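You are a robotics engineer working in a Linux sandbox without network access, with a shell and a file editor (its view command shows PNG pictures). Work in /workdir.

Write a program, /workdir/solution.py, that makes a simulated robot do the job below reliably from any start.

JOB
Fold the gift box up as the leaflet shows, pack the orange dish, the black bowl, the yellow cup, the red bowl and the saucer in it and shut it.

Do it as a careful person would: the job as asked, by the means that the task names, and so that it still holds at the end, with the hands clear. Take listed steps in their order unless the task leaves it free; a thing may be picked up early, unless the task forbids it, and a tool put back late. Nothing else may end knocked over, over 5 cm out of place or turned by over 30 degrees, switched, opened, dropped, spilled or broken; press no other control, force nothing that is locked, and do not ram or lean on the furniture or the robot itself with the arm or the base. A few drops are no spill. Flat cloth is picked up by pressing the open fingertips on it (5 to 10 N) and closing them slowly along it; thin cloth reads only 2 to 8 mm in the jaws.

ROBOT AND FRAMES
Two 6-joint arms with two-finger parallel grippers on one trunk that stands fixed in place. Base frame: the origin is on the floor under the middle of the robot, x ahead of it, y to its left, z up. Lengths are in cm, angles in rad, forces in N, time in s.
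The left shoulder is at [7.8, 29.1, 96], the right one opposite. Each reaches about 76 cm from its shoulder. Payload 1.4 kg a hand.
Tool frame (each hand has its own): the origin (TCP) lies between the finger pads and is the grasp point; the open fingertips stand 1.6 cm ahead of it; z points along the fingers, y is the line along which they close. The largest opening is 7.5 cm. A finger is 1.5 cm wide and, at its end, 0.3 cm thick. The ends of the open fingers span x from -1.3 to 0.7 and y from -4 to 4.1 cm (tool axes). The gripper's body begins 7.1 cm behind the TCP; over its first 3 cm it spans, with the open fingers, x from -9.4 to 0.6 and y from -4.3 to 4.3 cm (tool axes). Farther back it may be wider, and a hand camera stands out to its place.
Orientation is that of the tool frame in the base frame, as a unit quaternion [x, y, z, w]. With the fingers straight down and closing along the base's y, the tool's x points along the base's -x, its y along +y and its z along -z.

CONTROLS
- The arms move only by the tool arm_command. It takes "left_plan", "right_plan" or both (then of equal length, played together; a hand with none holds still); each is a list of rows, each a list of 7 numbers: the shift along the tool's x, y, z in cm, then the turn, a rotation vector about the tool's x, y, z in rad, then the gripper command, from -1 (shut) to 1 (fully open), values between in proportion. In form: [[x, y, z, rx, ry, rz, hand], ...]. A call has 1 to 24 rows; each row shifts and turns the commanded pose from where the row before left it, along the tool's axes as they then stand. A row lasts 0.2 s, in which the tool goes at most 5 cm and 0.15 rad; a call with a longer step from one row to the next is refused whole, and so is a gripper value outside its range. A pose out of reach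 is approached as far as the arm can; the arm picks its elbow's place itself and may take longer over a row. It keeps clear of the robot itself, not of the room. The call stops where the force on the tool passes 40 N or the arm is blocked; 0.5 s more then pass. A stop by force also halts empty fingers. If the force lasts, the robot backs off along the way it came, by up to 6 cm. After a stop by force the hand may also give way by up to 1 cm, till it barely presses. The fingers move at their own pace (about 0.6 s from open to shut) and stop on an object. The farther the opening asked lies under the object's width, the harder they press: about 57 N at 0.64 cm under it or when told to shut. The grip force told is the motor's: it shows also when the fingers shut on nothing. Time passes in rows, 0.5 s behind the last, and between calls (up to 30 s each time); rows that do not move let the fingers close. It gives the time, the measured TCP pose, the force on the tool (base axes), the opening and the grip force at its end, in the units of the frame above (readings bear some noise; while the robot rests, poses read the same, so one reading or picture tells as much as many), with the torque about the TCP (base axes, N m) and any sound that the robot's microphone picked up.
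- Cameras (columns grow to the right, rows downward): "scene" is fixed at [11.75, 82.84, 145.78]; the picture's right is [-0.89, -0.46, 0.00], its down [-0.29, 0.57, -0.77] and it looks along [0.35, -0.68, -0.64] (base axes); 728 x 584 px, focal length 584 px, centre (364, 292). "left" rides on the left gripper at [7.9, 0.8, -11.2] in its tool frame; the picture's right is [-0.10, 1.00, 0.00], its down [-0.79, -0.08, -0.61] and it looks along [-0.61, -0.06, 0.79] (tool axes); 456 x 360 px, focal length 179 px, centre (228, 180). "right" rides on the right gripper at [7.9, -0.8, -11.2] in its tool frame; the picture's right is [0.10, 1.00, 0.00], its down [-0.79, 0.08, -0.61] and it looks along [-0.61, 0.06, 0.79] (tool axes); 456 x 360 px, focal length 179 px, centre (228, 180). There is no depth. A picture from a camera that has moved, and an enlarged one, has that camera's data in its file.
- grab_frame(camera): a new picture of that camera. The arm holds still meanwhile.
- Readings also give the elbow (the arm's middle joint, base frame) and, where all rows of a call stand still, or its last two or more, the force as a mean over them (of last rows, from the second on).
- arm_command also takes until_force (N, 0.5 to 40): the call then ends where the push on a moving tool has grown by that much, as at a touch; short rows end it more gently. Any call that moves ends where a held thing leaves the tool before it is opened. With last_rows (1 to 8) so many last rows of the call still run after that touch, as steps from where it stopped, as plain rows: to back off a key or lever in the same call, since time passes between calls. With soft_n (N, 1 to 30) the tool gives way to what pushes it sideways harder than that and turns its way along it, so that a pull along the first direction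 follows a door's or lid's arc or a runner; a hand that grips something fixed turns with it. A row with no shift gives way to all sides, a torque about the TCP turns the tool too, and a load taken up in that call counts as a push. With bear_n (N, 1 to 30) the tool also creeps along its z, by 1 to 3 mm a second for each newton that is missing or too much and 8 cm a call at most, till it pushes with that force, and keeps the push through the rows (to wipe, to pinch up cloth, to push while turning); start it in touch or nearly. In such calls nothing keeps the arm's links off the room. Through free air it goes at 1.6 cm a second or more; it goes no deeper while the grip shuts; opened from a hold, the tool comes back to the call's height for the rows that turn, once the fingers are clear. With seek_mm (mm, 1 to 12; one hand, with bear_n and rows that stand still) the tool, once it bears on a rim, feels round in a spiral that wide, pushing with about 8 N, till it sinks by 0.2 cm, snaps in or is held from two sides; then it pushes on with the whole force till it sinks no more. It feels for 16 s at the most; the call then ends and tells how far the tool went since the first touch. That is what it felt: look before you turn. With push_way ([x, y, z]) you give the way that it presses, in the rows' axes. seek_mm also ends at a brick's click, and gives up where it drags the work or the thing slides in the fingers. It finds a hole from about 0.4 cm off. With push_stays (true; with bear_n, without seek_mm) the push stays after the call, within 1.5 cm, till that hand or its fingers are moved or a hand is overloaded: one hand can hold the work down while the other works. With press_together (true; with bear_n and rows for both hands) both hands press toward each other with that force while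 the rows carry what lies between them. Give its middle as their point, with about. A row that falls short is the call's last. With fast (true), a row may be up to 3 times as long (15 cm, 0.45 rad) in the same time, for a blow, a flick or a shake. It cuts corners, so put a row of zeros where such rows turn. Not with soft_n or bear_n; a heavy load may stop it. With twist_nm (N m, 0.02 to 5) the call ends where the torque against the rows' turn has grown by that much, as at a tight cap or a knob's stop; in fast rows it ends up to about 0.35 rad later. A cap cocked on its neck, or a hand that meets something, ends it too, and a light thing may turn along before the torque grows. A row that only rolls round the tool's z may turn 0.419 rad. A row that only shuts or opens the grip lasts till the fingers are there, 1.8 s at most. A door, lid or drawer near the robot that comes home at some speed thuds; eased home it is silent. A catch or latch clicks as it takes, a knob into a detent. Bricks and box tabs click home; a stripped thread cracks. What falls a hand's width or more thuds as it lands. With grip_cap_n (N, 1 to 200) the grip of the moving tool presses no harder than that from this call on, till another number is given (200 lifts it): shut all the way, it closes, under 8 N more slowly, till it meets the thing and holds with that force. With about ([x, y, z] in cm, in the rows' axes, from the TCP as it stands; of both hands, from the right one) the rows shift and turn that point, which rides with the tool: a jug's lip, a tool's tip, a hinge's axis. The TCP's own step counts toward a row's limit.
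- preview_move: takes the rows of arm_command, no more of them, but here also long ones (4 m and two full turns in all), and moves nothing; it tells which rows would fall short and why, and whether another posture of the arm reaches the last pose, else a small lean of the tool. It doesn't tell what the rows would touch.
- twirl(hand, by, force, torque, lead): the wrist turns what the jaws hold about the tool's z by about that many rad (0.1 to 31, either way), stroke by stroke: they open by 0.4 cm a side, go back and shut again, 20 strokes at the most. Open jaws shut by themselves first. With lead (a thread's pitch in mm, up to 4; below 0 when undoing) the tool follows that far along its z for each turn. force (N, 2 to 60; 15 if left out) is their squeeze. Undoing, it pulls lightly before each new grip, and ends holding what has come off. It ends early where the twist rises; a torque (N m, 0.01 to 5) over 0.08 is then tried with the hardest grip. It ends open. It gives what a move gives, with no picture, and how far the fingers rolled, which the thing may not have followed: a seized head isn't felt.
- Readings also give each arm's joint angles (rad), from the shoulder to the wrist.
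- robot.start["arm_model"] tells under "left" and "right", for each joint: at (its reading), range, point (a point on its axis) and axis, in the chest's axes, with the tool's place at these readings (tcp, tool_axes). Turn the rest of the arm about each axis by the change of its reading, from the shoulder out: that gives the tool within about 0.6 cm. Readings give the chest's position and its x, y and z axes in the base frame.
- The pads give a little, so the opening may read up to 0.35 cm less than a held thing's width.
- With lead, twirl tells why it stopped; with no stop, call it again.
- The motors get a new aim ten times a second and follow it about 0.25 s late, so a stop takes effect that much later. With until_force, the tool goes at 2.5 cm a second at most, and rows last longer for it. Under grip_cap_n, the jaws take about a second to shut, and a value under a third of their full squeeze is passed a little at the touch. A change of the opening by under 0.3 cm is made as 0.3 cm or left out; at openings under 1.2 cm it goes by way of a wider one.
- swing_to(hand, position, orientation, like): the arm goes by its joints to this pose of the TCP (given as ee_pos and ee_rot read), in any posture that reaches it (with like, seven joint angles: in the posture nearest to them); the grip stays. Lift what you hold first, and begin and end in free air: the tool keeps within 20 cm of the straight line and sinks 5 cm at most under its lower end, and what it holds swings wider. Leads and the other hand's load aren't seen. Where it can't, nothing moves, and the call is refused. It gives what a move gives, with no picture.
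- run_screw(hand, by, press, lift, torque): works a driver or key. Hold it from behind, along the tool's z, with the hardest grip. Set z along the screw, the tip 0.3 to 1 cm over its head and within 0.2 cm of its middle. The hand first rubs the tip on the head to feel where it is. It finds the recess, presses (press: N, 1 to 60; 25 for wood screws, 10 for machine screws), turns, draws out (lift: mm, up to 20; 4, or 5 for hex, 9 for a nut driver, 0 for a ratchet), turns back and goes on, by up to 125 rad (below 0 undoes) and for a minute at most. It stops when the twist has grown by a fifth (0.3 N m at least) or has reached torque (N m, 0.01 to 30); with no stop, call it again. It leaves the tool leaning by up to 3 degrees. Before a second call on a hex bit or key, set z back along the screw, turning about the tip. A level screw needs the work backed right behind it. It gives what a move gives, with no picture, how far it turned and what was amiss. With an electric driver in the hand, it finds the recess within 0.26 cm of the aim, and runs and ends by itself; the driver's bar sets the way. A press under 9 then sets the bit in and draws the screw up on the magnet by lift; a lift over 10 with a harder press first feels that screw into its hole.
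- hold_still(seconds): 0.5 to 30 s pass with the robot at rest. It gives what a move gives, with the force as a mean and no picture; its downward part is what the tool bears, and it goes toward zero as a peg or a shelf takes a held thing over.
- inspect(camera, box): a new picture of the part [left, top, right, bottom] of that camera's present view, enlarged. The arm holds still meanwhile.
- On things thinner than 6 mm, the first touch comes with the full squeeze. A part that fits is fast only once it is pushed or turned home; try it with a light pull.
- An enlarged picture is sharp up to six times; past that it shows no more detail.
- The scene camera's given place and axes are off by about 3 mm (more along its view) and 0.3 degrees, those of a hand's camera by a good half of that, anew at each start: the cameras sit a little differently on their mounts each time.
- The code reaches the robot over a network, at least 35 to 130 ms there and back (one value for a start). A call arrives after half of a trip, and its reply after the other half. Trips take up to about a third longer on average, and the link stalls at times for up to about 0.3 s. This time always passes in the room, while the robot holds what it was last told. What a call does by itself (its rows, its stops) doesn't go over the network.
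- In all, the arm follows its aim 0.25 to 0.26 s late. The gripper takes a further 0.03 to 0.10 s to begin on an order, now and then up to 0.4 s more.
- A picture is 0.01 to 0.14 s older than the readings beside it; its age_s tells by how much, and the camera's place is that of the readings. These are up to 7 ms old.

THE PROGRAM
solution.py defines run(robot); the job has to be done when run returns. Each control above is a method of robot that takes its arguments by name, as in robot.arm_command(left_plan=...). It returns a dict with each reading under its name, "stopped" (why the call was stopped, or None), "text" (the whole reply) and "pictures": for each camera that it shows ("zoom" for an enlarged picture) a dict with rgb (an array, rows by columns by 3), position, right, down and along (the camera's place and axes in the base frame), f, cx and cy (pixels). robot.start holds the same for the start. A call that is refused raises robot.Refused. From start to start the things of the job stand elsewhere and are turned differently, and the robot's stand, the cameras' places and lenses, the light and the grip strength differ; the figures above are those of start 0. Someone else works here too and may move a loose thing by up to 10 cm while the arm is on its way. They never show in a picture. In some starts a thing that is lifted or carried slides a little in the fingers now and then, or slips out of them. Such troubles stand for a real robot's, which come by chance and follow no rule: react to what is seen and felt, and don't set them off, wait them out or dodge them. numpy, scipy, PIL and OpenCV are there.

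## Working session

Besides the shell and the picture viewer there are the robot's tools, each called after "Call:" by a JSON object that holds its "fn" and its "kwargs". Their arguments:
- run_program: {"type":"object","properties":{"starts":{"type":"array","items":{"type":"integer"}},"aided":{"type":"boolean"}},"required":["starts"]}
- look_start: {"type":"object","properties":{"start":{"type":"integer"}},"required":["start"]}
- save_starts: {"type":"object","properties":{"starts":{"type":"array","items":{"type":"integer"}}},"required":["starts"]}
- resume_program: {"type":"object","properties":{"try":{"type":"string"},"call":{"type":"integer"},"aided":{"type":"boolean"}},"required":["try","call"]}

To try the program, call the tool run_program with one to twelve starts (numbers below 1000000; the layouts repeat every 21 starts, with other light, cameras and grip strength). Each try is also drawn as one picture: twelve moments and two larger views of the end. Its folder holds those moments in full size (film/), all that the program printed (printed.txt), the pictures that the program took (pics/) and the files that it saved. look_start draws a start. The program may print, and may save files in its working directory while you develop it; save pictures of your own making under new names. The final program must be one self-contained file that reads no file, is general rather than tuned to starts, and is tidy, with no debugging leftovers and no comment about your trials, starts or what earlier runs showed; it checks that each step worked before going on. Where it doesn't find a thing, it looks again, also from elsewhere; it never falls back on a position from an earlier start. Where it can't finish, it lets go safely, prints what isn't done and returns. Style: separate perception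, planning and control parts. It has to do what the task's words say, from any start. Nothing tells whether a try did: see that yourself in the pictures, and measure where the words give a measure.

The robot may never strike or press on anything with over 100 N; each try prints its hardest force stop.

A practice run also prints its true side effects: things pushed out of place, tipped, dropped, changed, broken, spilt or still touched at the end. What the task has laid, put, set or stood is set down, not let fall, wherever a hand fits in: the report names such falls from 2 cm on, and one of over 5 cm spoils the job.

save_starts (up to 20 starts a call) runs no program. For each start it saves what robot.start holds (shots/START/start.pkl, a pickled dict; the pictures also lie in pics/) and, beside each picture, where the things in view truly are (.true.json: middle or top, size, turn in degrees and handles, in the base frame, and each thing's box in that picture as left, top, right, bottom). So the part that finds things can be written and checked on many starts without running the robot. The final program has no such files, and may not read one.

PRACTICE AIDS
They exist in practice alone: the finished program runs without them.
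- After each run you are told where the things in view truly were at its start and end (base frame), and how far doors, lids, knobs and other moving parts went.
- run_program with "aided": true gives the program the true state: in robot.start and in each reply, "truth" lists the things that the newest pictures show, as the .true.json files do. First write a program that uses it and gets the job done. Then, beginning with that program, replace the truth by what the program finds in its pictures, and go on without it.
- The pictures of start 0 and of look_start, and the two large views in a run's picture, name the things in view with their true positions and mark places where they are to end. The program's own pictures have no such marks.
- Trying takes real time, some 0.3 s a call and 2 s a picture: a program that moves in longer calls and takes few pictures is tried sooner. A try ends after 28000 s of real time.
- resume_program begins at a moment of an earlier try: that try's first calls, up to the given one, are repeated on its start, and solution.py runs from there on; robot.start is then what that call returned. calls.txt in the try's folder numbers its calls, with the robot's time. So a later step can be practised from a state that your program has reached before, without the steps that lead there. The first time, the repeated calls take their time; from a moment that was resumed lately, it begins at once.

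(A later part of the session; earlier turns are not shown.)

```bash
cd /workdir; cat src/f_job.py
```

```text
# ======================================================================================
# Control: moving about and looking
# ======================================================================================

class Motion:
    """Moves that all tasks are made of."""

    def __init__(self, robot):
        self.rig, self.room = Rig(robot), Room()
        self.planner, self.arms, self.belief = Planner(self.room), self.rig.arms, self.rig.belief

    @property
    def box(self):
        return self.belief.box

    def balls(self, hand):
        return arm_balls(hand, self.arms[hand].posture(), self.arms[hand].opening)

    def clearance(self, hand, opening, held=None):
        return self.planner.clearance(hand, opening, self.box, self.balls(OTHER[hand]), held)

    def travel(self, hand, goal, held=None):
        """Takes a hand through free air to a goal; the jaws stay as they are if they hold a dish."""
        route = self.planner.route(hand, self.arms[hand].posture(), inverse(hand, goal.tcp, goal.rot),
                                   self.clearance(hand, goal.opening, held))
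        self.rig.move({hand: [step.but(opening=None if held else goal.opening) for step in route]},
                      16 if held else 22, free=True)

    def rest(self, hand):
        goal = Goal(vec(27, 44 * HANDS[hand], TABLE + 24), DOWN, TIP, FULL_OPENING)
        if np.linalg.norm(self.arms[hand].point() - goal.point) > 5:
            self.travel(hand, goal)

    def lift(self, hand, height, opening=0.0):
        """Takes the load off a hand, opens it slowly and raises it."""
        arm = self.arms[hand]
        goal = unloaded(arm.goal).but(point=arm.point(arm.goal.at))
        path = [goal] + [goal.but(opening=part * opening) for part in (0.5, 0.7, 0.85, 1, 1) if opening]
        self.insist(hand, path + [path[-1].but(height * UP)], 10, free=True)

    def insist(self, hand, path, speed, against=None, **options):
        """Follows a path under load, while a hand that holds the box takes up half of the sideways push.

        Jaws that close round a turning panel may be taken for a lost grip; the path then goes on.
        """
        arm = self.arms[hand]
        for stops in itertools.count():
            goals = {hand: path}
            if against:
                goals[OTHER[hand]] = [against.but(force=against.force - goal.force * vec(0.5, 0.5, 0)) for goal in path]
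            try:
                return self.rig.move(goals, speed, **options)
            except Setback as setback:
                if "left the tool" not in str(setback) or stops == 4:
                    raise
            misses = [np.linalg.norm(arm.point(goal.at) - goal.point) for goal in path]
            path = path[min(int(np.argmin(misses)) + 1, len(path) - 1):]

    def land(self, hand, goal):
        """Brings a hand down on a spot, anew if friction in its joints has put it aside, and then loads it."""
        arm, offset = self.arms[hand], np.zeros(3)
        for _ in range(3):
            self.rig.settle(hand, unloaded(goal).but(offset + UP), 0.2, 8)
            self.insist(hand, [unloaded(goal).but(offset), goal.but(offset, force=0.2 * goal.force, moment=0.2 * goal.moment)],
                        4, dwell=1)
            miss = (arm.point(goal.at) - goal.point) * vec(1, 1, 0)
            if np.linalg.norm(miss) < 0.35:
                break
            offset -= 0.8 * miss
        self.insist(hand, [goal.but(offset)], 4, dwell=1)

    def wait(self, seconds):
        self.rig.call("hold_still", seconds=seconds)

    def let_go_of_all(self):
        """Frees both hands from whatever they touch, the less loaded one first."""
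        for arm in sorted(self.arms.values(), key=lambda arm: arm.goal.force[2], reverse=True):
            for back, up in ((4, 4), (0, 6), (2, 0)):
                here = Goal(arm.point(), arm.pose()[1])
                if here.point[2] > TABLE + 22:
                    break
                try:
                    openings = np.minimum(arm.opening + vec(0.2, 0.5, 0.8, 1.2, 1.6), FULL_OPENING)
                    path = [here] + [here.but(opening=opening) for opening in openings] + [here.backed(back)]
                    self.insist(arm.hand, path + [path[-1].but(up * UP)], 6, free=True)
                    break
                except Setback as setback:
                    print(f"backing off: {setback}")


class Looking(Motion):
    """Keeps the beliefs about the box, the room and the dishes up to date."""

    SIGHTS = [(48, -38), (48, 38), (30, -25), (30, 25), (64, -25), (64, 25), (35, -52), (35, 52), (45, -5), (45, 5)]

    def picture(self, camera):
        return self.rig.scene_close_up(self.box.point((0, 6, 0)), 30) if camera == "scene" else self.rig.view(camera)

    def look(self, hand, guesses=()):
        """Takes pictures until one shows the box, with the hand's own camera first; returns those taken, if one did."""
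        views = []
        for camera in (hand, "scene", OTHER[hand]):
            views.append(self.picture(camera))
            if self.belief.recognise(views[-1], guesses) if guesses else self.belief.update(views[-1]):
                return views
        for view in views:
            if self.belief.find_again(view):
                self.belief.update(self.picture(hand))
                return views
        return None

    def go_to_see(self, hand, target, bearing=0.0):
        """Takes a hand to where its camera sees a point; returns whether there is such a place."""
        self.rest(OTHER[hand])
        goal = self.planner.lookout(hand, target, bearing, self.clearance(hand, FULL_OPENING))
        if goal:
            self.travel(hand, goal)
        return goal is not None

    def review(self, hand, names, guesses=()):
        """Looks, from elsewhere if need be, until the box's place and some of its creases are known."""
        def known():
            return seen and not set(names) & set(self.belief.unsure())

        seen = self.look(hand, guesses)
        if seen and not known():
            self.belief.update(self.picture("scene"))
        for hand, bearing in itertools.product((hand, OTHER[hand]), (0, 45 * DEG, -45 * DEG)):
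            if known():
                return
            target = np.mean([self.box.hinge(name)[0] for name in names] + [self.box.point((0, 0, 0))], 0)
            if self.go_to_see(hand, target, bearing):
                seen = self.look(hand, () if seen else guesses) or seen
        if not seen:
            raise Setback("the box isn't as expected")

    def survey(self):
        """Finds the box, the table and the leaflet, from the first pictures and, where they don't do, from others."""
        views = [self.rig.view(camera, self.rig.robot.start["pictures"][camera]) for camera in ("scene", *HANDS)]
        views = [view for view in views if self.belief.update(view)]
        for hand, aside in itertools.product(HANDS, (8, -8, 0)):
            if len(views) >= 2:
                break
            arm = self.arms[hand]
            self.rig.move({hand: [Goal(vec(28, (22 + aside) * HANDS[hand], TABLE + 27), DOWN, TIP, arm.grip)]}, 15, free=True)
            views += [view for view in map(self.rig.view, ("scene", hand)) if self.belief.update(view)]
        self.room.survey(views, self.box)
        if self.room.outline is None:
            raise Failed("the box isn't to be seen")
        self.room.find_dishes(views, DISHES)

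    def lost_dishes(self):
        return [name for name in DISHES if name not in self.room.dishes and name not in self.belief.contents]

    def seek_dishes(self):
        """Looks in the box and all over the table for the dishes whose places aren't known."""
        sights = [self.box.place[:2]] * self.belief.locked + self.SIGHTS
        for bearing, (x, y) in itertools.product((0, 45 * DEG, -45 * DEG), sights):
            hand = "left" if y > 0 else "right"
            if self.lost_dishes() and self.go_to_see(hand, vec(x, y, TABLE), bearing):
                views = [self.rig.view(hand), self.rig.view("scene")]
                self.belief.update(views[0])
                self.room.find_dishes(views, self.lost_dishes())
        for name in self.lost_dishes():
            raise Failed(f"the {name} isn't to be seen")

    def confirm(self, hand, planned, names=()):
        """Looks once more before the hand sets to work: things may have been moved while it was on its way."""
        dishes, views = dict(self.room.dishes), self.look(hand)
        if not views:
            raise Setback("the box isn't as expected")
        if (np.linalg.norm((self.box.place - planned.place) * vec(1, 1, 12)) > 2.5
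                or any(abs(self.box.fold(name) - planned.fold(name)) > 12 * DEG for name in names)):
            raise Changed("the box isn't as planned")
        near = [name for name in dishes if np.linalg.norm(dishes[name] - self.box.point((0, 6, 0))) < 35]
        for name in self.room.find_dishes(views[:1], near):
            if np.linalg.norm(self.room.dishes[name] - dishes[name]) > 4:
                raise Changed(f"the {name} isn't where it was")


# ======================================================================================
# Control: folding
# ======================================================================================

class Folding(Looking):
    """One method for each kind of task on the box."""

    def get_ready(self, task, height):
        """Brings the hands into place for a task; returns the working hand and its style."""
        planned, hand, style = self.box, task.way.hand, task.way.style
        if task.holder:
            holder, above = OTHER[hand], task.holding.ready(task.holding.goals(planned, task.holder.style)[0], 5)
            if not balls_gap(arm_balls(holder, inverse(holder, above.tcp, above.rot)), self.balls(hand)) > 7:
                self.rest(hand)
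            self.travel(holder, above)
            self.confirm(holder, planned)
            self.hold(task.holding, task.holder)
        else:
            self.rest(OTHER[hand])
        self.travel(hand, task.ready(task.goals(self.box, style)[0], height))
        self.confirm(hand, planned, {task.name} & set(PANELS))
        return hand, style

    def hold(self, holding, way):
        goal = holding.goals(self.box, way.style)[0]
        self.rig.settle(way.hand, holding.ready(goal, holding.hover), 0.4)
        self.insist(way.hand, [unloaded(goal)] * 3 + [goal], 5, grip_cap_n=200)

    def expect(self, name, angle, spread, slide):
        """A panel has been let go at about an angle, and the box may have slid."""
        self.belief.expect(name, angle, spread)
        self.belief.loosen_place(slide)

    def drag(self, task):
        hand, _ = self.get_ready(task, 5)
        self.hold(task, task.way)
        holds = {way.hand: (holding, way.style) for holding, way in ((task, task.way), (task.holding, task.holder)) if way}
        boxes = [self.box.placed(*place) for place in path_between(self.box.place, task.path[-1])]
        paths = {}
        for each, (holding, style) in holds.items():
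            goals = [holding.goals(box, style)[0] for box in boxes]
            pull = TABLE_FRICTION * holding.press * unit((goals[-1].point - self.arms[each].point()) * vec(1, 1, 0))
            paths[each] = [goal.but(force=goal.force + pull) for goal in goals]
        try:
            self.rig.move(paths, 7, dwell=1)
            misses = {each: (path[-1].point - self.arms[each].point()) * vec(1, 1, 0) for each, path in paths.items()}
            self.rig.move({each: [paths[each][-1].but(miss)] for each, miss in misses.items()}, 7, dwell=1)
        finally:
            self.belief.slid(min(boxes, key=lambda box: np.linalg.norm(
                task.goals(box, task.way.style)[0].point - self.arms[hand].point())).place)
        for each, (holding, _) in holds.items():
            self.lift(each, 8, holding.opening)
        self.review(hand, [])

    def prise(self, task):
        hand, style = self.get_ready(task, 4)
        arm, crease = self.arms[hand], task.section(self.box, style)
        self.land(hand, task.landing(crease, 1.0))
        path = [task.landing(crease, gap) for gap in (0.75, 0.5, 0.25, 0.0)]
        self.insist(hand, path + [path[-1].but(opening=crease.span - 0.75)], 4, dwell=3, grip_cap_n=200)
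        first, angle, peak = task.rolled(crease, crease.rest), crease.rest, crease.rest + crease.roll
        error = arm.point(first.at) - first.point
        while arm.squeeze > 1.5 and angle < peak:
            angles = steps(angle, min(angle + 23 * DEG, peak), 1.5 * DEG)
            self.insist(hand, [task.rolled(crease, a).but(error) for a in angles], 4, grip_cap_n=task.SQUEEZE)
            angle = angles[-1]
        if arm.squeeze > 1.5:
            self.wait(4)
        rest = max(crease.rest, kept_angle(angle))
        path = [task.rolled(crease, a).but(error, force=-10 * UP) for a in steps(angle + DEG, rest + 5 * DEG, 4 * DEG)]
        path += [path[-1].but(opening=crease.span + gap, force=-6 * UP) for gap in (-0.2, 0.2, 0.6, 1.2)]
        self.insist(hand, path + [unloaded(path[-1]).but(4 * UP)], 6)
        self.expect(task.name, 0.8 * rest, 10 * DEG, 0.4)
        self.review(hand, [task.name])

    def bend(self, task):
        hand, style = self.get_ready(task, 4.5)
        crease = task.section(self.box, style)
        bite = task.bite(crease)
        self.rig.settle(hand, crease.fork(crease.rest, bite, 0, 0.7, 0.7), speed=8)
        self.insist(hand, [crease.fork(crease.rest, bite, task.PRESS)], 4, dwell=2, grip_cap_n=200)
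        self.insist(hand, [crease.fork(angle, bite, task.PRESS) for angle in steps(crease.rest, task.peak, 5 * DEG)], 5)
        self.wait(5)
        crease.rest = rest = max(crease.rest, kept_angle(task.peak))
        path = [crease.fork(angle, bite, 4) for angle in steps(task.peak, rest, 6 * DEG)]
        path += [crease.fork(rest, bite, 0, gap / 2, gap) for gap in steps(0, 1.6, 0.25)]
        self.insist(hand, path + [path[-1].but((bite + 3) * UP)], 7)
        self.expect(task.name, rest, 10 * DEG, 1.0)
        self.review(hand, [task.name])

    def flatten(self, task):
        hand, style = self.get_ready(task, 5)
        arm, crease = self.arms[hand], task.section(self.box, style)
        foot = task.foot(crease)
        landing = task.goal(crease, foot, crease.rest, 0.6)
        self.rig.settle(hand, unloaded(landing).but(UP), 0.2, 8)
        self.insist(hand, [unloaded(landing), landing], 4, dwell=1)
        for _ in range(3):
            path = [goal for goal in task.stroke(crease, foot) if goal.opening < arm.grip - 0.15]
            if not path:
                break
            self.insist(hand, path, 1.5, grip_cap_n=200, dwell=1)
            self.expect(task.name, task.peak - 8 * DEG, 10 * DEG, 1.5)
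            self.look(hand)
            crease = task.section(self.box.folded(task.name, crease.rest), style)
            foot = np.clip((crease.origin - arm.point(arm.goal.at)) @ crease.out, foot - 1.6, foot + 0.5)
< truncated lines 289-334 >
...t(hand, path + [path[-1].backed(6)], 8, holder)
        self.lift(OTHER[hand], 8)
        self.review_front(hand, (50, 5, 22, 6), (*task.rest(box), 6))

    def break_top(self, task):
        hand, style = self.get_ready(task, 8)
        box, first = self.box, self.box.fold("inner wall")
        astride = task.astride(box, style, first, 2.2)
        self.rig.move({hand: [astride.backed(6.5)]}, 8, free=True)
        self.rig.settle(hand, astride.backed(1.5), 0.15, 8)
        self.insist(hand, [astride.backed(1.5).but(opening=1.3), astride.but(opening=1.3)], 4, dwell=1, grip_cap_n=200)
        self.insist(hand, [task.goal(box, style, first)], 4, dwell=3)
        offset, marks = 0.0, (first, (first + task.peak) / 2, task.peak, task.peak, task.peak)
        for begin, end in zip(marks, marks[1:]):
            path = [task.goal(box, style, angle) for angle in steps(begin, end, 4 * DEG)]
            self.insist(hand, [goal.but(offset * UP) for goal in path], 5, dwell=1)
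            offset += 1.2 * min(0.0, (path[-1].point - self.arms[hand].point(path[-1].at))[2])
        self.wait(5)
        rest = first + kept_angle(task.peak - first)
        path = [unloaded(task.goal(box, style, angle)) for angle in steps(task.peak, rest, 5 * DEG)]
        path += [task.astride(box, style, rest, opening) for opening in steps(0.6, 2.4, 0.45)]
        self.insist(hand, path + [path[-1].backed(7)], 7)
        self.review_front(hand, (45, 50, 18, 7), (45, 15, 50, 8))

    def tuck(self, task):
        hand, style = self.get_ready(task, 5)
        holder, box = self.arms[OTHER[hand]].goal, self.box
        self.rig.settle(hand, unloaded(task.goals(box, style)[0]), 0.4, 8)
        first, *_, last = task.angles(box)
        path = [task.goal(box, style, angle) for angle in (first, *steps(first, last, 4 * DEG))]
        self.insist(hand, path, 5, holder, grip_cap_n=200)
        self.insist(hand, [path[-1].but(opening=0.0)], 5, holder, dwell=4)
        path = [task.pinch(box, style, *stage) for stage in ((3.0, 1.9, 3), (2.0, 2.15, 4), (1.0, 2.4, 4))]
        self.insist(hand, path, 4, holder, dwell=2)
        path = [task.pinch(box, style, 1.0, max(width, 1.0), 0).but(opening=width)
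                for width in (2.0, 1.6, 1.2, 0.8, 0.0) for _ in range(4)]
        self.insist(hand, path, 4, holder, dwell=2)
        path = [path[-1].but(opening=opening) for opening in steps(0.6, 2.6, 0.4)]
        self.insist(hand, path + [path[-1].but(8 * UP)], 7, holder)
        self.lift(OTHER[hand], 8)
        self.review_front(hand, *task.RESULTS)

    def seat(self, task):
        hand, style = self.get_ready(task, 4)
        goal = task.goals(self.box, style)[0]
        self.rig.settle(hand, unloaded(goal).but(UP), 0.2)
        self.insist(hand, [goal.but(force=-press * UP) for press in (4, 8, 12, 16, 20, 25) for _ in range(3)], 4)
        self.lift(hand, 6)
        if self.rig.clicks >= 2:
            self.belief.lock()
            self.review_front(hand, (90, 90, 90, 1.5))
        else:
            self.review_front(hand, *Tuck.RESULTS)

    def review_lid(self, hand, *guesses):
        """Tells which of some shapes, each the back wall's and the lid's angle and their spread, the lid has taken."""
        self.belief.loosen_place(0.4)
        names = ["back wall", "lid"]
        guesses = [(self.box.copy(**dict(zip(names, vec(*guess[:2]) * DEG))), dict.fromkeys(names, guess[2] * DEG))
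                   for guess in guesses]
        self.belief.expect_angles(*guesses[0])
        self.review(hand, names[1:], guesses)

    def lift_lid(self, task):
        hand, style = self.get_ready(task, 6)
        box, first = self.box, self.box.fold("back wall")
        astride = task.goal(box, style, first, 2.4)
        self.rig.move({hand: [astride.backed(4.5)]}, 8, free=True)
        self.rig.settle(hand, astride, 0.3, 8)
        self.insist(hand, [astride.but(opening=1.0), astride.but(opening=0.0)], 5, dwell=4, grip_cap_n=16)
        self.insist(hand, [task.goal(box, style, angle) for angle in steps(first, task.peak, 4 * DEG)], 7)
        self.wait(4)
        rest = 13 * DEG
        box = box.folded("back wall", rest)
        path = [unloaded(task.goal(box, style, angle)) for angle in steps(task.peak, rest, 5 * DEG)]
        path += [task.goal(box, style, rest, opening) for opening in (0.6, 1.2, 2.4)]
        self.insist(hand, path + [path[-1].backed(6)], 8)
        self.lift(OTHER[hand], 8, task.holding.opening)
        self.belief.loosen("flap", 5 * DEG)
        self.review_lid(hand, (12, 5, 6))

    def sweep(self, task, box, first, last, speed=8):
        self.insist(task.way.hand, [task.goal(box, task.way.style, angle) for angle in steps(first, last, 3 * DEG)], speed)

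    def push_lid(self, task):
        hand, style = self.get_ready(task, 5)
        box = self.box
        self.rig.settle(hand, unloaded(task.goals(box, style)[0]), 0.4, 8)
        self.sweep(task, box, task.rest(box), task.peak)
        self.wait(4)
        path = [unloaded(task.goal(box, style, angle)) for angle in steps(task.peak, 44 * DEG, 4 * DEG)]
        self.insist(hand, path + [path[-1].backed(6)], 8)
        self.lift(OTHER[hand], 8, task.holding.opening)
        self.review_lid(hand, (46, 8, 7), (box.fold("back wall") / DEG, box.fold("lid") / DEG, 6))

    def shut(self, task):
        hand, style = self.get_ready(task, 5)
        box, other, horn = self.box, OTHER[hand], task.holding

        def lean(first, last, slack, press):
            return [horn.leaning(box, task.holder.style, angle, slack, press) for angle in steps(first, last, 6 * DEG)]

        def bear(angle, press):
            self.insist(hand, [task.goal(box, style, angle).but(force=-press * UP)], 4, dwell=2)

        self.rig.settle(hand, unloaded(task.goals(box, style)[0]), 0.4, 8)
        self.sweep(task, box, task.rest(box), task.UPRIGHT)
        self.insist(other, lean(0, 0, 0.35, 0) + lean(0, horn.WIDE, 0.35, 0) + lean(horn.WIDE, horn.WIDE, 0, 3), 5)
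        self.sweep(task, box, task.UPRIGHT, task.LANDED, 6)
        bear(task.LANDED, 2)
        self.insist(other, lean(horn.WIDE, horn.STEEP, 0.1, 2), 3, dwell=1)
        for angle in steps(task.LANDED, task.GUIDED, 4.5 * DEG):
            bear(angle, 3)
        path = lean(horn.STEEP, 45 * DEG, 0.4, 0)
        self.insist(other, path + [path[-1].backed(2), path[-1].backed(7)], 5)
        for press in (4, 8):
            bear(task.peak, press)
        self.wait(4)
        self.lift(hand, 15)
        self.wait(8)
        self.review_lid(hand, (90, 90, 2), (75, 60, 10), (60, 40, 10))


# ======================================================================================
# Control: the dishes
# ======================================================================================

class Packing(Looking):
    GRIP = 20.0

    def spot_dish(self, hand, name, around, half):
        """Where the hand's camera sees a dish on the level of a point near it; None if it doesn't."""
        view = self.rig.view(hand)
        centre, score = find_dish(view, colour_kinds(view), DISHES[name], around, (half, half))
        return centre if score > 0.45 else None

    def take(self, task):
        """Grips a dish, after feeling the table beside it; returns the goal at which it does."""
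        name, hand, (_, heading, *grip) = task.name, task.taken.hand, task.taken.style
        arm, planned, heading = self.arms[hand], self.room.dishes[name], heading + self.box.yaw
        taking = task.taking(self.box, planned)
        self.rest(OTHER[hand])
        self.travel(hand, taking.goal(planned, heading, *grip).backed(6))
        centre = self.spot_dish(hand, name, planned, 13)
        if centre is None:
            del self.room.dishes[name]
            raise Changed(f"the {name} isn't where it was")
        self.room.dishes[name] = centre
        if np.linalg.norm(centre - planned) > 3:
            raise Changed(f"the {name} isn't where it was")
        goal = taking.goal(centre, heading, *grip)
        self.rig.settle(hand, goal.backed(3), 0.2, 8)
        centre = self.spot_dish(hand, name, centre, 2)
        if centre is None:
            raise Setback(f"the {name} can't be seen from close by")
        goal = taking.goal(centre, heading, *grip)
        touch = goal.but((TABLE - lowest_tip(goal.tcp, goal.rot, goal.opening)) * UP, force=-4 * UP)
        self.insist(hand, [goal.backed(2), goal, touch], 4, dwell=1)
        centre[2] = lowest_tip(*arm.pose(), arm.opening)
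        felt = self.spot_dish(hand, name, centre, 1.5)
        goal = taking.goal(centre if felt is None else felt, heading, *grip)
        self.insist(hand, [goal], 4, dwell=1)
        self.insist(hand, [goal.but(opening=0.0)], 4, dwell=6, grip_cap_n=self.GRIP)
        return goal

    def holds(self, task):
        return task.width - 0.9 < self.arms[task.way.hand].opening < task.width + 0.5

    def set_down(self, hand, goal):
        """Lowers a held dish till it bears on what is under it, and opens the jaws slowly."""
        arm, holding = self.arms[hand], goal.but(opening=None)
        self.rig.settle(hand, holding.but(3 * UP), 0.2, 8)
        self.insist(hand, [holding.but(UP), holding, holding.but(force=-3.5 * UP)], 3, dwell=1)
        down = holding.but(point=arm.point(goal.at), force=-UP)
        path = [down.but(opening=opening) for opening in steps(arm.opening, goal.opening, 0.4) for _ in range(2)]
        self.insist(hand, path, 4, dwell=2)
        self.insist(hand, [unloaded(path[-1]).but(height * UP) for height in (0, 2.5, 7)], 5, free=True)

    def bring(self, task, taken):
        """Takes a dish from the goal at which it was gripped to the task's spot."""
        hand, name, style = task.way.hand, task.name, task.way.style
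        arm = self.arms[hand]

        def check_grip():
            if not self.holds(task):
                raise Setback(f"the {name} isn't in the hand")

        check_grip()
        self.rig.move({hand: [taken.but(7 * UP, opening=None)]}, 8, free=True)
        check_grip()
        self.travel(hand, task.goals(self.box, style)[1], name)
        check_grip()
        if isinstance(task, Pack):
            view = self.rig.view(hand)
            view.hide(arm.point(TIP - UP) + (DISHES[name].points - UP) * 1.3, 0.3)
            if not (self.belief.update(view) or self.belief.update(self.picture("scene"))):
                raise Setback("the box isn't as expected")
        self.set_down(hand, task.goals(self.box, style)[0])

    def transfer(self, task):
        """Moves a dish, or puts it back if it can't be brought to its spot; then looks where it stands."""
        hand, name, taken = task.way.hand, task.name, self.take(task)
        try:
            self.bring(task, taken)
        except Setback:
            if self.holds(task) and self.arms[hand].squeeze > 3:
                self.rig.move({hand: [unloaded(self.arms[hand].goal).but(5 * UP, opening=None)]}, 8, free=True)
                self.travel(hand, taken.but(7 * UP), name)
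                self.set_down(hand, taken)
            raise
        finally:
            del self.room.dishes[name]
        centre = self.spot_dish(hand, name, self.box.point(task.way.style[0]), 3)
        if centre is not None:
            self.room.dishes[name] = centre

    def count_packed(self):
        """A dish that lies in the box is packed, unless it would hinder the lid and can be taken again."""
        for name, centre in list(self.room.dishes.items()):
            spot, task = self.box.local(centre), Pack(name, self.box)
            if self.belief.locked and np.abs(spot[:2]).max() < 7.5 and (
                    task.gaps(spot[None], self.box)[0] > -0.8 or self.planner.attempts[str(task)] > 3
                    or self.planner.choose_transfer(task, self.box) == math.inf):
                self.belief.contents[name] = vec(*spot[:2], CARD)
                del self.room.dishes[name]


# ======================================================================================
# The job
# ======================================================================================

class Job(Folding, Packing):
    SKILLS = {Drag: Folding.drag, Slide: Folding.drag, Prise: Folding.prise, Bend: Folding.bend,
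              Flatten: Folding.flatten, Swing: Folding.swing, Raise: Folding.raise_front, Break: Folding.break_top,
              Tuck: Folding.tuck, Seat: Folding.seat, Lift: Folding.lift_lid, Push: Folding.push_lid,
              Shut: Folding.shut, Park: Packing.transfer, Draw: Packing.transfer, Pack: Packing.transfer}
    ATTEMPTS, SETBACKS = 14, 6

    def __init__(self, robot):
        super().__init__(robot)
        self.doubts = None      # after a setback, the creases that may have changed

    def carry_out(self, task):
        """Makes one attempt at a task."""
        if self.planner.attempts[str(task)] >= self.ATTEMPTS:
            raise Failed(f"no attempt to {task} has worked")
        try:
            self.SKILLS[type(task)](self, task)
        except Changed as change:
            print(f"{task}: {change}")
            self.let_go_of_all()
        except Setback as setback:
            print(f"{task}: {setback}")
            self.doubts = [name for name in task.touched if not (self.belief.locked and name in FRONT)]
        finally:
            self.planner.note(task)

    def take_stock(self):
        self.let_go_of_all()
        self.belief.loosen_place(1.5)
        for name in self.doubts:
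            self.belief.loosen(name, 15 * DEG)
        self.review(min(HANDS, key=lambda hand: np.linalg.norm(self.arms[hand].point() - self.box.point(UP))), self.doubts)
        self.doubts = None

    def step(self):
        """Does the next task; returns whether there was one."""
        if self.doubts is not None:
            self.take_stock()
        self.seek_dishes()
        self.count_packed()
        task = self.planner.plan(self.box)
        if task:
            self.carry_out(task)
        else:
            for hand in HANDS:
                self.rest(hand)
        return task is not None

    def work(self):
        setbacks = 0
        while setbacks < self.SETBACKS:
            try:
                if not self.step():
                    return
                setbacks = 0
            except Setback as setback:
                print(setback)
                setbacks += 1
                self.doubts = list(self.doubts or []) if setbacks < 3 else [
                    name for name in NAMES[1:] if not (self.belief.locked and name in FRONT)]
        raise Failed("things aren't as expected")

    def give_up(self, reason):
        self.let_go_of_all()
        left = dict.fromkeys(str(task) for task, _ in self.planner.remaining(self.box))
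        print(f"Stopped, as {reason}. Not done: {', '.join(left) or 'clear the hands'}.")


def run(robot):
    job = Job(robot)
    try:
        job.survey()
        job.work()
        print("The box is folded, packed and shut.")
    except (Failed, Setback) as reason:
        job.give_up(reason)
```

```bash
cd /workdir; sed -n 360,442p src/d_plan.py; echo -------; sed -n 286,336p src/f_job.py
```

```text
    def awkwardness(self, style):
        return abs(abs(style[2]) - SQUARE)

    def goals(self, box, style):
        crease = self.section(box, style)
        return [self.astride(crease, 3.2)] + [crease.grip(angle, self.OUT, 0.3) for angle in self.angles(box)[1:]]

    def astride(self, crease, opening):
        """The jaws start a little ahead in their turn, as the wrist's range is short."""
        goal = crease.grip(crease.rest, self.OUT, opening)
        return goal.but(rot=crease.spin(self.AHEAD) @ goal.rot)


FRONT = ["front wall", "wall top", "inner wall"]


def with_front(box, *degrees):
    return box.copy(**dict(zip(FRONT, vec(*degrees) * DEG)))


class Raise(Fold):
    """Pushes the front wall up, with a fingertip at the edge of the inner wall."""

    holding = Hold([(x, y) for x in (-3.5, 0, 3.5) for y in (0, 4)], 18.0)
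    touched = Steady.touched
    OUT, ROLL = 2.4, -25 * DEG

    def __init__(self, peak=130 * DEG):
        super().__init__("inner wall", peak)

    def styles(self, box):
        return itertools.product(self.places, (1, -1), LEANS[2:-2])

    def support(self, box, style):
        return [box.point((x, -8, 0)) for x in (-4, 4)]

    def stages(self, box):
        """Rows of the front wall's, wall top's and inner wall's angles, and the push inward and downward."""
        return [(*self.rest(box), 2, 0), (4, 6, 26, 3, -3), (20, 9, 34, 3, -2.5), (90, 8, 36, 3, 1)]

    def rest(self, box):
        return [box.angles[name] / DEG for name in FRONT]

    def outcome(self, box):
        return with_front(box, 50, 5, 22)

    def stage(self, box, angle):
        """The stage at which the inner wall has an angle to the table."""
        rows = np.array(self.stages(box))
        return [np.interp(angle / DEG, np.maximum.accumulate(rows[:, :3].sum(1)), column) for column in rows.T]

    def shape(self, box, angle):
        return with_front(box, *self.stage(box, angle)[:3])

    def angles(self, box):
        return np.linspace(sum(self.rest(box)) * DEG, self.peak, 4)

    def shapes(self, box):
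        return [self.shape(box, angle) for angle in self.angles(box)]

    def roll(self, angle):
        return self.ROLL

    def opening(self, angle, snug):
        return 0.0

    def goal(self, box, style, angle):
        wall, roll = Section(box, "front wall", *style), self.roll(angle)
        corner = self.shape(box, angle).hinge("inner wall")[0] + style[0] * wall.axis
        finger = wall.spin(max(angle, SQUARE + roll))
        tip = corner + wall.spin(angle) @ wall.out * INNER_WALL_DEPTH - finger @ wall.out * (INNER_WALL_DEPTH - self.OUT)
        tip += finger @ wall.out * max(0.0, TABLE + 0.3 - tip[2]) / math.cos(roll) + wall.corner * UP
        tip += np.interp(angle / DEG, (150, 210), (CARD, 0)) * wall.out - finger @ UP * CARD / 2
        opening = self.opening(angle, ((wall.origin - tip) @ wall.out + CARD / 2) / math.cos(roll))
        inward, down = self.stage(box, angle)[3:]
        return Goal(tip, wall.spin(roll) @ wall.upright, TIP - wall.outer * opening / 2, opening,
                    -inward * wall.out - down * UP)

    def goals(self, box, style):
        first, *others = [self.goal(box, style, angle) for angle in self.angles(box)]
        return [first.but(box.rot @ vec(0, -1.5, 0))] + others


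-------
            self.look(hand)
            crease = task.section(self.box.folded(task.name, crease.rest), style)
            foot = np.clip((crease.origin - arm.point(arm.goal.at)) @ crease.out, foot - 1.6, foot + 0.5)
        self.wait(4)
        crease.rest = max(crease.rest, kept_angle(task.peak))
        path = task.stroke(crease, foot)[::-1] + [task.goal(crease, foot, crease.rest, 1.0)]
        self.insist(hand, path + [unloaded(path[-1]), unloaded(path[-1]).backed(5).but(UP)], 6)
        self.expect(task.name, crease.rest, 8 * DEG, 0.6)
        for child in NAMES:
            if PANELS[child].parent == task.name:
                self.belief.loosen(child, 3 * DEG)
        self.review(hand, [task.name])

    def swing(self, task):
        hand, style = self.get_ready(task, 5)
        crease = task.section(self.box, style)
        self.rig.settle(hand, task.astride(crease, 3.2), 0.3, 8)
        taken = crease.rest + task.AHEAD
        path = [task.astride(crease, 1.4), crease.grip(taken, task.OUT, 0.6), crease.grip(taken, task.OUT)]
        path += [crease.grip(angle, task.OUT) for angle in steps(taken, task.peak, 7 * DEG)]
        self.insist(hand, path, 6, grip_cap_n=200)
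        self.wait(4)
        crease.rest = max(crease.rest, kept_angle(task.peak))
        path = [crease.grip(angle, task.OUT) for angle in steps(task.peak, crease.rest, 7 * DEG)]
        path += 2 * [path[-1].but(force=-task.PRESS * UP)]
        path += [unloaded(path[-1]).but(opening=opening) for opening in steps(0.3, 2.7, 0.6)]
        self.insist(hand, path + [path[-1].but(6 * UP)], 8)
        self.lift(OTHER[hand], 6)
        self.expect(task.name, crease.rest, 10 * DEG, 0.3)
        self.belief.loosen(PANELS[task.name].parent, 2 * DEG)
        self.review(hand, [task.name])

    def review_front(self, hand, *guesses):
        """Tells which of some shapes, each three angles and their spread in degrees, the front wall has taken."""
        self.belief.loosen_place(0.4)
        guesses = [(with_front(self.box, *guess[:3]), dict.fromkeys(FRONT, guess[3] * DEG)) for guess in guesses]
        self.belief.expect_angles(*guesses[0])
        self.review(hand, FRONT[:1], guesses)

    def raise_front(self, task):
        hand, style = self.get_ready(task, 4)
        holder, box = self.arms[OTHER[hand]].goal, self.box
        self.rig.settle(hand, unloaded(task.goals(box, style)[0]), 0.4, 8)
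        first, *_, last = task.angles(box)
        path = [task.goal(box, style, angle) for angle in (first, *steps(first, last, 4 * DEG))]
        self.insist(hand, path, 6, holder, grip_cap_n=200)
        self.wait(4)
        path = [unloaded(task.goal(box, style, angle)) for angle in steps(last, 70 * DEG, 6 * DEG)]
        self.insist(hand, path + [path[-1].backed(6)], 8, holder)
        self.lift(OTHER[hand], 8)
        self.review_front(hand, (50, 5, 22, 6), (*task.rest(box), 6))
```

```bash
cd /workdir; cat src/e_control.py; cat tmp/x7.py tmp/x9.py; cat dev/mk.sh dev/l.sh dev/d.sh dev/v.sh
```

```text
# ======================================================================================
# Control
# ======================================================================================

class Arm:
    """One arm: turns goals into rows, allowing for its calibration, friction and softness."""

    def __init__(self, hand, belief, reply):
        self.hand, self.belief = hand, belief
        self.q = None
        self.read(reply)
        self.aim = self.q.copy()            # joint angles last commanded
        self.aim_pose = self.read_pose
        self.sag = np.zeros(6)              # lag at rest that is neither friction nor load
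        self.heading = np.zeros(6)          # the way each joint last went
        self.grip = self.opening
        self.goal = Goal(self.point(), self.pose()[1])

    def read(self, reply):
        q = np.array(reply[self.hand + "_joint angles"])[[0, 1, 3, 4, 5, 6]]
        if self.q is not None:
            self.belief.arm_moved(self.hand, q - self.q)
        self.q = q
        self.read_pose = (np.array(reply[self.hand + "_ee_pos"]),
                          Rotation.from_quat(reply[self.hand + "_ee_rot"]).as_matrix())
        self.opening = reply[self.hand + "_opening"]
        self.squeeze = reply[self.hand + "_grasp_force"]
        self.wrench = np.array([*reply[self.hand + "_wrist_force"], *reply[self.hand + "_moment"]])

    @property
    def strain(self):
        """Each joint's lag behind its command: its torque over its stiffness."""
        return self.aim - self.q - self.sag

    def twist_per_state(self):
        return self.belief.arm_twist(self.hand, self.q, self.strain)

    def pose(self):
        """The true TCP and orientation, as far as they are known."""
        twist = self.twist_per_state() @ self.belief.mean
        return self.read_pose[0] + twist[:3], turn(twist[3:]) @ self.read_pose[1]

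    def point(self, at=TIP):
        tcp, rot = self.pose()
        return tcp + rot @ at

    def load(self, at=TIP):
        """The force that the tool exerts at a point, from the joints' lag."""
        tcp, rot = self.read_pose
        per_newton = jacobian(self.hand, self.q, tcp + rot @ at)[:3].T / 100 / JOINT_STIFFNESS[:, None]
        lag = self.strain - JOINT_SLACK * self.heading
        return np.linalg.lstsq(per_newton / JOINT_SLACK[:, None], lag / JOINT_SLACK, rcond=None)[0]

    def lag_for(self, q, goal):
        tcp, rot = forward(self.hand, q)
        return give(self.hand, q, tcp + rot @ goal.at, goal.force, goal.moment)

    def posture(self):
        """The joint angles of a faultless arm that had its tool where this one truly is."""
        q = inverse(self.hand, *self.pose())
        return q if joint_margin(q) > -0.2 else self.q

    def joints_for(self, goal, guess):
        """The readings at which the tool is truly at a goal, and the lag that exerts its load."""
        q = guess
        for _ in range(3):
            lag = self.lag_for(q, goal)
            twist = self.belief.arm_twist(self.hand, q, lag) @ self.belief.mean
            q = inverse(self.hand, goal.tcp - twist[:3], turn(-twist[3:]) @ goal.rot)
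            if joint_margin(q) < -0.1:
                raise Setback(f"the {self.hand} hand can't reach {np.round(goal.point)}")
        return q, self.lag_for(q, goal)

    def waypoints(self, goals, step, turn_step):
        """Goals a row apart, from where the tool is."""
        last = self.goal.but(point=self.point(self.goal.at), rot=self.pose()[1])
        points = []
        for goal in goals:
            distance = np.linalg.norm(goal.point - last.tcp - last.rot @ goal.at)
            count = math.ceil(max(1, distance / step, np.linalg.norm(rotvec_of(last.rot.T @ goal.rot)) / turn_step,
                                  np.linalg.norm(goal.force - last.force) / 6))
            points += [last.toward(goal, (i + 1) / count) for i in range(count)]
            last = goal
        return points

    def aims(self, goals, step, turn_step):
        """Joint commands with finger openings, one a row."""
        q, lag, aims = self.q, self.lag_for(self.q, self.goal), []
        for goal in self.waypoints(goals, step, turn_step):
            q_next, lag_next = self.joints_for(goal, q)
            self.heading = np.where(np.abs(q_next - q) > 0.0015, np.sign(q_next - q),
                                    np.where(np.abs(lag_next - lag) > 0.003, np.sign(lag_next - lag), self.heading))
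            q, lag = q_next, lag_next
            if goal.opening is not None:
                self.grip = goal.opening
            aims.append((q + lag + self.sag + JOINT_SLACK * self.heading, self.grip))
        self.goal = goals[-1]
        return aims

    def rows(self, aims, limit=1):
        rows = []
        for aim, grip in aims:
            self.aim = np.clip(aim, JOINT_LOW, JOINT_HIGH)
            (tcp, rot), (tcp_next, rot_next) = self.aim_pose, forward(self.hand, self.aim)
            spin = rotvec_of(rot.T @ rot_next)
            count = math.ceil(max(1, np.linalg.norm(tcp_next - tcp) / 4.9 / limit, np.linalg.norm(spin) / 0.148 / limit))
            for i in range(count):
                shift = (rot @ turn(spin * i / count)).T @ (tcp_next - tcp) / count
                rows.append([*shift.tolist(), *(spin / count).tolist(),
                             float(np.clip(2 * grip / FULL_OPENING - 1, -1, 1))])
            self.aim_pose = tcp_next, rot_next
        return rows

    def learn_sag(self):
        """After a move through free air, the lag that friction doesn't explain is sag; if it is far too
        much for that, the robot's commanded pose isn't where it was taken to be."""
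        lag = self.aim - self.q - JOINT_SLACK * self.heading
        if np.abs(lag).max() < 0.05:
            self.sag = lag
        else:
            self.aim = self.aim - lag + self.sag
            self.aim_pose = forward(self.hand, self.aim)

    def infer_command(self):
        """The robot has not taken the rows as given; the motors' torque tells where its command is."""
        self.aim = self.q + self.sag - give(self.hand, self.q, self.read_pose[0], self.wrench[:3], 100 * self.wrench[3:])
        self.aim_pose = forward(self.hand, self.aim)
        self.goal = Goal(self.point(), self.pose()[1], force=self.load())

    def forget_command(self):
        """The robot has set its commanded pose to the measured one."""
        self.aim, self.aim_pose = self.q.copy(), self.read_pose
        self.heading = np.zeros(6)
        self.goal = Goal(self.point(), self.pose()[1])


class Rig:
    """Both arms and the cameras."""

    def __init__(self, robot):
        self.robot = robot
        self.belief = Belief()
        self.arms = {hand: Arm(hand, self.belief, robot.start) for hand in HANDS}
        self.scene_picture = robot.start["pictures"]["scene"]
        self.clicks = 0

    @property
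    def box(self):
        return self.belief.box

    def call(self, name, **arguments):
        try:
            reply = getattr(self.robot, name)(**arguments)
        except self.robot.Refused as refusal:
            for arm in self.arms.values():
                arm.infer_command()
            raise Setback(f"a call was refused: {refusal}") from refusal
        if "left_joint angles" in reply:
            for arm in self.arms.values():
                arm.read(reply)
        self.clicks += reply["text"].partition("heard:")[2].partition("\n")[0].count("click")
        return reply

    def play(self, plans, **options):
        """Sends rows, which have to be played to their end."""
        length = max(len(rows) for rows in plans.values())
        for rows in plans.values():
            rows += [[0.0] * 6 + rows[-1][6:]] * (length - len(rows))
        for first in range(0, length, 24):
            reply = self.call("arm_command", **options,
                              **{hand + "_plan": rows[first:first + 24] for hand, rows in plans.items()})
            if reply["stopped"]:
                for hand in plans:
                    self.arms[hand].forget_command()
                raise Setback(reply["stopped"])
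            if "out of reach" in reply["text"]:
                for hand in plans:
                    self.arms[hand].infer_command()
                raise Setback("a move fell short")

    def move(self, goals, speed=10.0, free=False, dwell=0, **options):
        """Takes hands through lists of goals at about that many cm a second."""
        plans = {}
        for hand, path in goals.items():
            arm = self.arms[hand]
            aims = arm.aims(path, speed * 0.2, min(0.13, speed * 0.025))
            plans[hand] = arm.rows(aims + aims[-1:] * dwell)
        self.play(plans, **options)
        if free:
            for hand in goals:
                self.arms[hand].learn_sag()

    def settle(self, hand, goal, tolerance=0.25, speed=10.0):
        """Moves through free air and corrects until the tool is at the goal."""
        arm = self.arms[hand]
        for _ in range(3):
            self.move({hand: [goal]}, speed, free=True)
            if (np.linalg.norm(arm.point(goal.at) - goal.point) < tolerance
                    and np.linalg.norm(rotvec_of(arm.pose()[1].T @ goal.rot)) < tolerance / 10):
                break

    def view(self, camera, picture=None):
        """A picture with its camera corrected and the robot's own parts masked."""
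        if picture is None:
            picture = self.call("grab_frame", camera=camera)["pictures"][camera]
        if camera == "scene":
            matrix = np.zeros((6, len(self.belief.mean)))
            matrix[:, Belief.SCENE] = np.eye(6)
            view = View(picture, np.array(picture["position"], float), matrix)
        else:
            view = View(picture, self.arms[camera].read_pose[0], self.arms[camera].twist_per_state())
        view.correct(self.belief.mean)
        for hand, arm in self.arms.items():
            tcp, rot = arm.pose()
            hulls = [hull @ rot.T + tcp for hull in hand_hulls(arm.opening)]
            if hand == camera:
                hulls = hulls[:-2]
            else:
                hulls += link_hulls(hand, arm.q)
            for hull in hulls:
                view.hide(hull, 0.15 if hand == camera else 0.5)
        return view

    def scene_close_up(self, centre, radius):
        """An enlarged view from the scene camera."""
        whole = self.view("scene", self.scene_picture)
        pixel, depth = whole.project(centre)
        height, width = whole.hidden.shape
        half = min(radius * whole.f / depth / height * 2, 1.0) * vec(width, height) / 2
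        pixel = np.clip(pixel, half, vec(width, height) - half)
        window = [int(v) for v in (*(pixel - half), *(pixel + half))]
        return self.view("scene", self.call("inspect", camera="scene", box=window)["pictures"]["zoom"])

def trial(job,task,hand,style,inner,cap,press,thrust,share,hook):
    arm=job.arms[hand]; crease=task.section(job.box,style); L=crease.span
    def pose(angle,foot,width,opening,thrust,share=0):
        point=crease.origin-foot*crease.out+(CARD/2+crease.corner)*crease.up
        edge=crease.on_panel(angle,width-foot,-CARD/2-hook)-point
        roll=math.atan2(edge@crease.up,edge@crease.out)
        force=-press*UP-thrust*crease.out
        moment=(crease_moment(task.name,angle,0)-share*press*width)*crease.axis
        return Goal(point,crease.spin(roll)@crease.upright,TIP-crease.outer*width/2,opening,force,moment)
    if inner is None:
        job.land(hand, task.landing(crease, 1.0))
        path = [task.landing(crease, gap) for gap in (0.75, 0.5, 0.25, 0.0)]
        job.insist(hand, path + [path[-1].but(opening=crease.span - 0.75)], 4, dwell=3, grip_cap_n=200)
        first=task.rolled(crease, crease.rest); error = arm.point(first.at) - first.point
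        s0=f'{arm.squeeze:.0f}/{arm.opening-L:.1f}'
        path=[task.rolled(crease, a).but(error) for a in steps(0,14*DEG,1.5*DEG)]
        job.insist(hand,path,4,grip_cap_n=cap)
    else:
        w=L+inner+0.8
        job.land(hand,pose(0,inner,w,w,0,share))
        w=L+inner
        job.insist(hand,[pose(0,inner,w,0.0,thrust,share)],4,dwell=5,grip_cap_n=cap)
        s0=f'{arm.squeeze:.0f}/{arm.opening-L:.1f}'
        w=arm.opening+0.15; foot=w-L
        first=pose(0,foot,w,0.0,thrust); error=(arm.point(first.at)-first.point)*vec(1,1,0)
        path=[pose(0,foot,w,0.0,thrust,share/2).but(error)]+[pose(a,foot,w,0.0,thrust).but(error) for a in steps(0,14*DEG,1.5*DEG)]
        job.insist(hand,path,4,grip_cap_n=cap)
    job.rig.call('grab_frame',camera=hand); a=job.rig.robot.fresh.get(tname(task.name),{}).get('now',-99)
    s=f'{s0}>{arm.squeeze:.0f}/{arm.opening-L:.1f}={a:.0f}'
    w=arm.opening
    job.insist(hand,[g.but(opening=w+.1,force=-8*UP) for g in path[::-3]]+[unloaded(path[0]).but(opening=w+.7),unloaded(path[0]).but(3*UP,opening=w+1.2)],6,grip_cap_n=200)
    return s
V=[(None,16,19,4,.33,0),(None,10,19,4,.33,0),(1.0,10,20,2,.25,0),(1.0,13,22,3,.25,0),(1.0,7.5,20,2,.25,0),(1.0,10,20,5,.25,0),(1.0,10,20,0,.25,0),(1.0,13,22,3,.12,0)]
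def main(job):
    n=0
    for name in ['near wing','inner wall','far wing','near side','flap']:
        task=Prise(name,job.box)
        if job.planner.choose(task,job.box)==math.inf or n==3: continue
        n+=1
        hand,style=job.get_ready(task,4); out=[]
        for v in V:
          try: s=trial(job,task,hand,style,*v)
          except Setback as e:
            s='stop'; job.let_go_of_all(); job.get_ready(task,4)
          out.append(s)
          job.belief.loosen_place(.4); job.belief.expect(name,0,2*DEG); job.review(hand,[])
        log(short(name),hand[0],np.round(style,1),' '.join(out))
def trial(job,task,hand,style,inner,cap,press,thrust,share,hook):
    arm=job.arms[hand]; crease=task.section(job.box,style); L=crease.span
    def pose(angle,foot,width,opening,thrust,share=0):
        point=crease.origin-foot*crease.out+(CARD/2+crease.corner)*crease.up
        edge=crease.on_panel(angle,width-foot,-CARD/2-hook)-point
        roll=math.atan2(edge@crease.up,edge@crease.out)
        force=-press*UP-thrust*crease.out
        moment=(crease_moment(task.name,angle,0)-share*press*width)*crease.axis
        return Goal(point,crease.spin(roll)@crease.upright,TIP-crease.outer*width/2,opening,force,moment)
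    if inner is None:
        job.land(hand, task.landing(crease, 1.0))
        path = [task.landing(crease, gap) for gap in (0.75, 0.5, 0.25, 0.0)]
        job.insist(hand, path + [path[-1].but(opening=crease.span - 0.75)], 4, dwell=3, grip_cap_n=200)
        first=task.rolled(crease, crease.rest); error = arm.point(first.at) - first.point
        s0=f'{arm.squeeze:.0f}/{arm.opening-L:.1f}'
        path=[task.rolled(crease, a).but(error) for a in steps(0,14*DEG,1.5*DEG)]
        job.insist(hand,path,4,grip_cap_n=cap)
    else:
        w=L+inner+0.8
        job.land(hand,pose(0,inner,w,w,0,share))
        w=L+inner
        job.insist(hand,[pose(0,inner,w,0.0,thrust,share)],4,dwell=5,grip_cap_n=cap)
        s0=f'{arm.squeeze:.0f}/{arm.opening-L:.1f}'
        w=arm.opening+0.15; foot=w-L
        first=pose(0,foot,w,0.0,thrust); error=(arm.point(first.at)-first.point)*vec(1,1,0)
        path=[pose(0,foot,w,0.0,thrust,share/2).but(error)]+[pose(a,foot,w,0.0,thrust).but(error) for a in steps(0,14*DEG,1.5*DEG)]
        job.insist(hand,path,4,grip_cap_n=cap)
    job.rig.call('grab_frame',camera=hand); a=job.rig.robot.fresh.get(tname(task.name),{}).get('now',-99)
    s=f'{s0}>{arm.squeeze:.0f}/{arm.opening-L:.1f}={a:.0f}'
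    w=arm.opening
    job.insist(hand,[g.but(opening=w+.1,force=-8*UP) for g in path[::-3]]+[unloaded(path[0]).but(opening=w+.7),unloaded(path[0]).but(3*UP,opening=w+1.2)],6,grip_cap_n=200)
    return s
V=[(None,16,19,4,.33,0),(None,10,19,4,.33,0),(1.0,10,20,2,.25,0),(1.0,13,22,3,.25,0),(1.0,7.5,20,2,.25,0),(1.0,10,20,5,.25,0),(1.0,10,20,0,.25,0),(1.0,13,22,3,.12,0)]
def main(job):
    n=0
    for name in ['near wing','inner wall','far wing','near side','flap']:
        task=Prise(name,job.box)
        if job.planner.choose(task,job.box)==math.inf or n==3: continue
        n+=1
        hand,style=job.get_ready(task,4); out=[]
        for v in V:
          try: s=trial(job,task,hand,style,*v)
          except Setback as e:
            s='stop'; job.let_go_of_all(); job.get_ready(task,4)
          out.append(s)
          job.belief.loosen_place(.4); job.belief.expect(name,0,2*DEG); job.review(hand,[])
        log(short(name),hand[0],np.round(style,1),' '.join(out))
def upto(job,stop):
    while True:
        try:
            if isinstance(next_task(job.box,job.planner.attempts),stop) or not job.step(): return
        except Setback as e:
            log('  ! outer',e); job.doubts=list(job.doubts or [])
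prise_test=main
def main(job):
    b=job.box
    if abs(b.x-47)<1.5 and b.y>5 or abs(b.x-40)<1.5 and abs(b.y+2)<2: prise_test(job)
    else:
        while not job.belief.locked:
            try: job.step()
            except Setback as e: log('  ! outer',e); job.doubts=list(job.doubts or [])
            if job.planner.attempts['tuck the inner wall']>1: break
#!/bin/bash
# usage: mk.sh body.py [run call]
cd /workdir
cat src/[a-y]_*.py dev/dbg.py > solution.py
if [ -n "$2" ]; then echo "STATE='$(base64 -w0 runs/$(printf %03d $2)_*$4/s$3.pkl)'" >> solution.py; else echo "STATE=None" >> solution.py; fi
cat $1 >> solution.py
python3 -m py_compile solution.py
#!/bin/bash
# usage: l.sh run [start]
cd /workdir; cat runs/$(printf %03d $1)_start${2:-*}/log.txt | sed -E 's/ +/ /g; s/\[ /[/g; s/\.( |\])/\1/g; s/, 74.[0-9]//; s/-0( |\])/0\1/g; s/\.0([,)])/\1/g' | cut -c1-${W:-170}
#!/bin/bash
# usage: d.sh run start from to
cd /workdir; awk -v a=$3 -v b=$4 '{n=$1+0; if($1=="##") n=$2+0; if(n>0||$1=="##") on=(n>=a&&n<=b); if(on) print}' runs/$(printf %03d $1)_start$2/detail.txt | sed -E 's/ +/ /g; s/\[ /[/g; s/\.( |\])/\1/g' | cut -c1-${W:-170}
#!/bin/bash
# usage: v.sh [cols] [from to | list]   (R=run number)
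cd /workdir; if [ -n "$R" ]; then d=$(ls -d runs/$(printf %03d $R)_*); else d=$(ls -d runs/* | sort -V | tail -1); fi
sed -E "${Q:+s/ (fw|wt|iw|ns|nfe|nbe|fs|ffe|fbe) (8[3-9]|9[0-3])(±[0-9]+)?(\/[0-9]+)?//g}" $d/log.txt | cut -c1-230 | tail -${N:-70}
python3 - $d ${1:-3} $2 <<'P'
import sys; sys.path.insert(0,'/workdir/dev')
from util import *
f=sorted(glob.glob(sys.argv[1]+'/o*.jpg')); num=lambda x:int(os.path.basename(x)[1:5])
if len(sys.argv)>3:
    a=sys.argv[3]
    f=[x for x in f if (int(a.split('-')[0])<=num(x)<=int(a.split('-')[1]) if '-' in a else num(x) in map(int,a.split(',')))]
ims=[]
for x in f[-24:]:
    im=np.array(Image.open(x).convert('RGB')); cv2.putText(im,os.path.basename(x)[1:-4],(5,40),0,1.3,(255,255,0),3); ims.append(im)
cols=int(sys.argv[2])
if ims: sheet(ims,cols,'/workdir/tmp/a.png',min(1.0,1500/cols/max(i.shape[1] for i in ims)))
P
```

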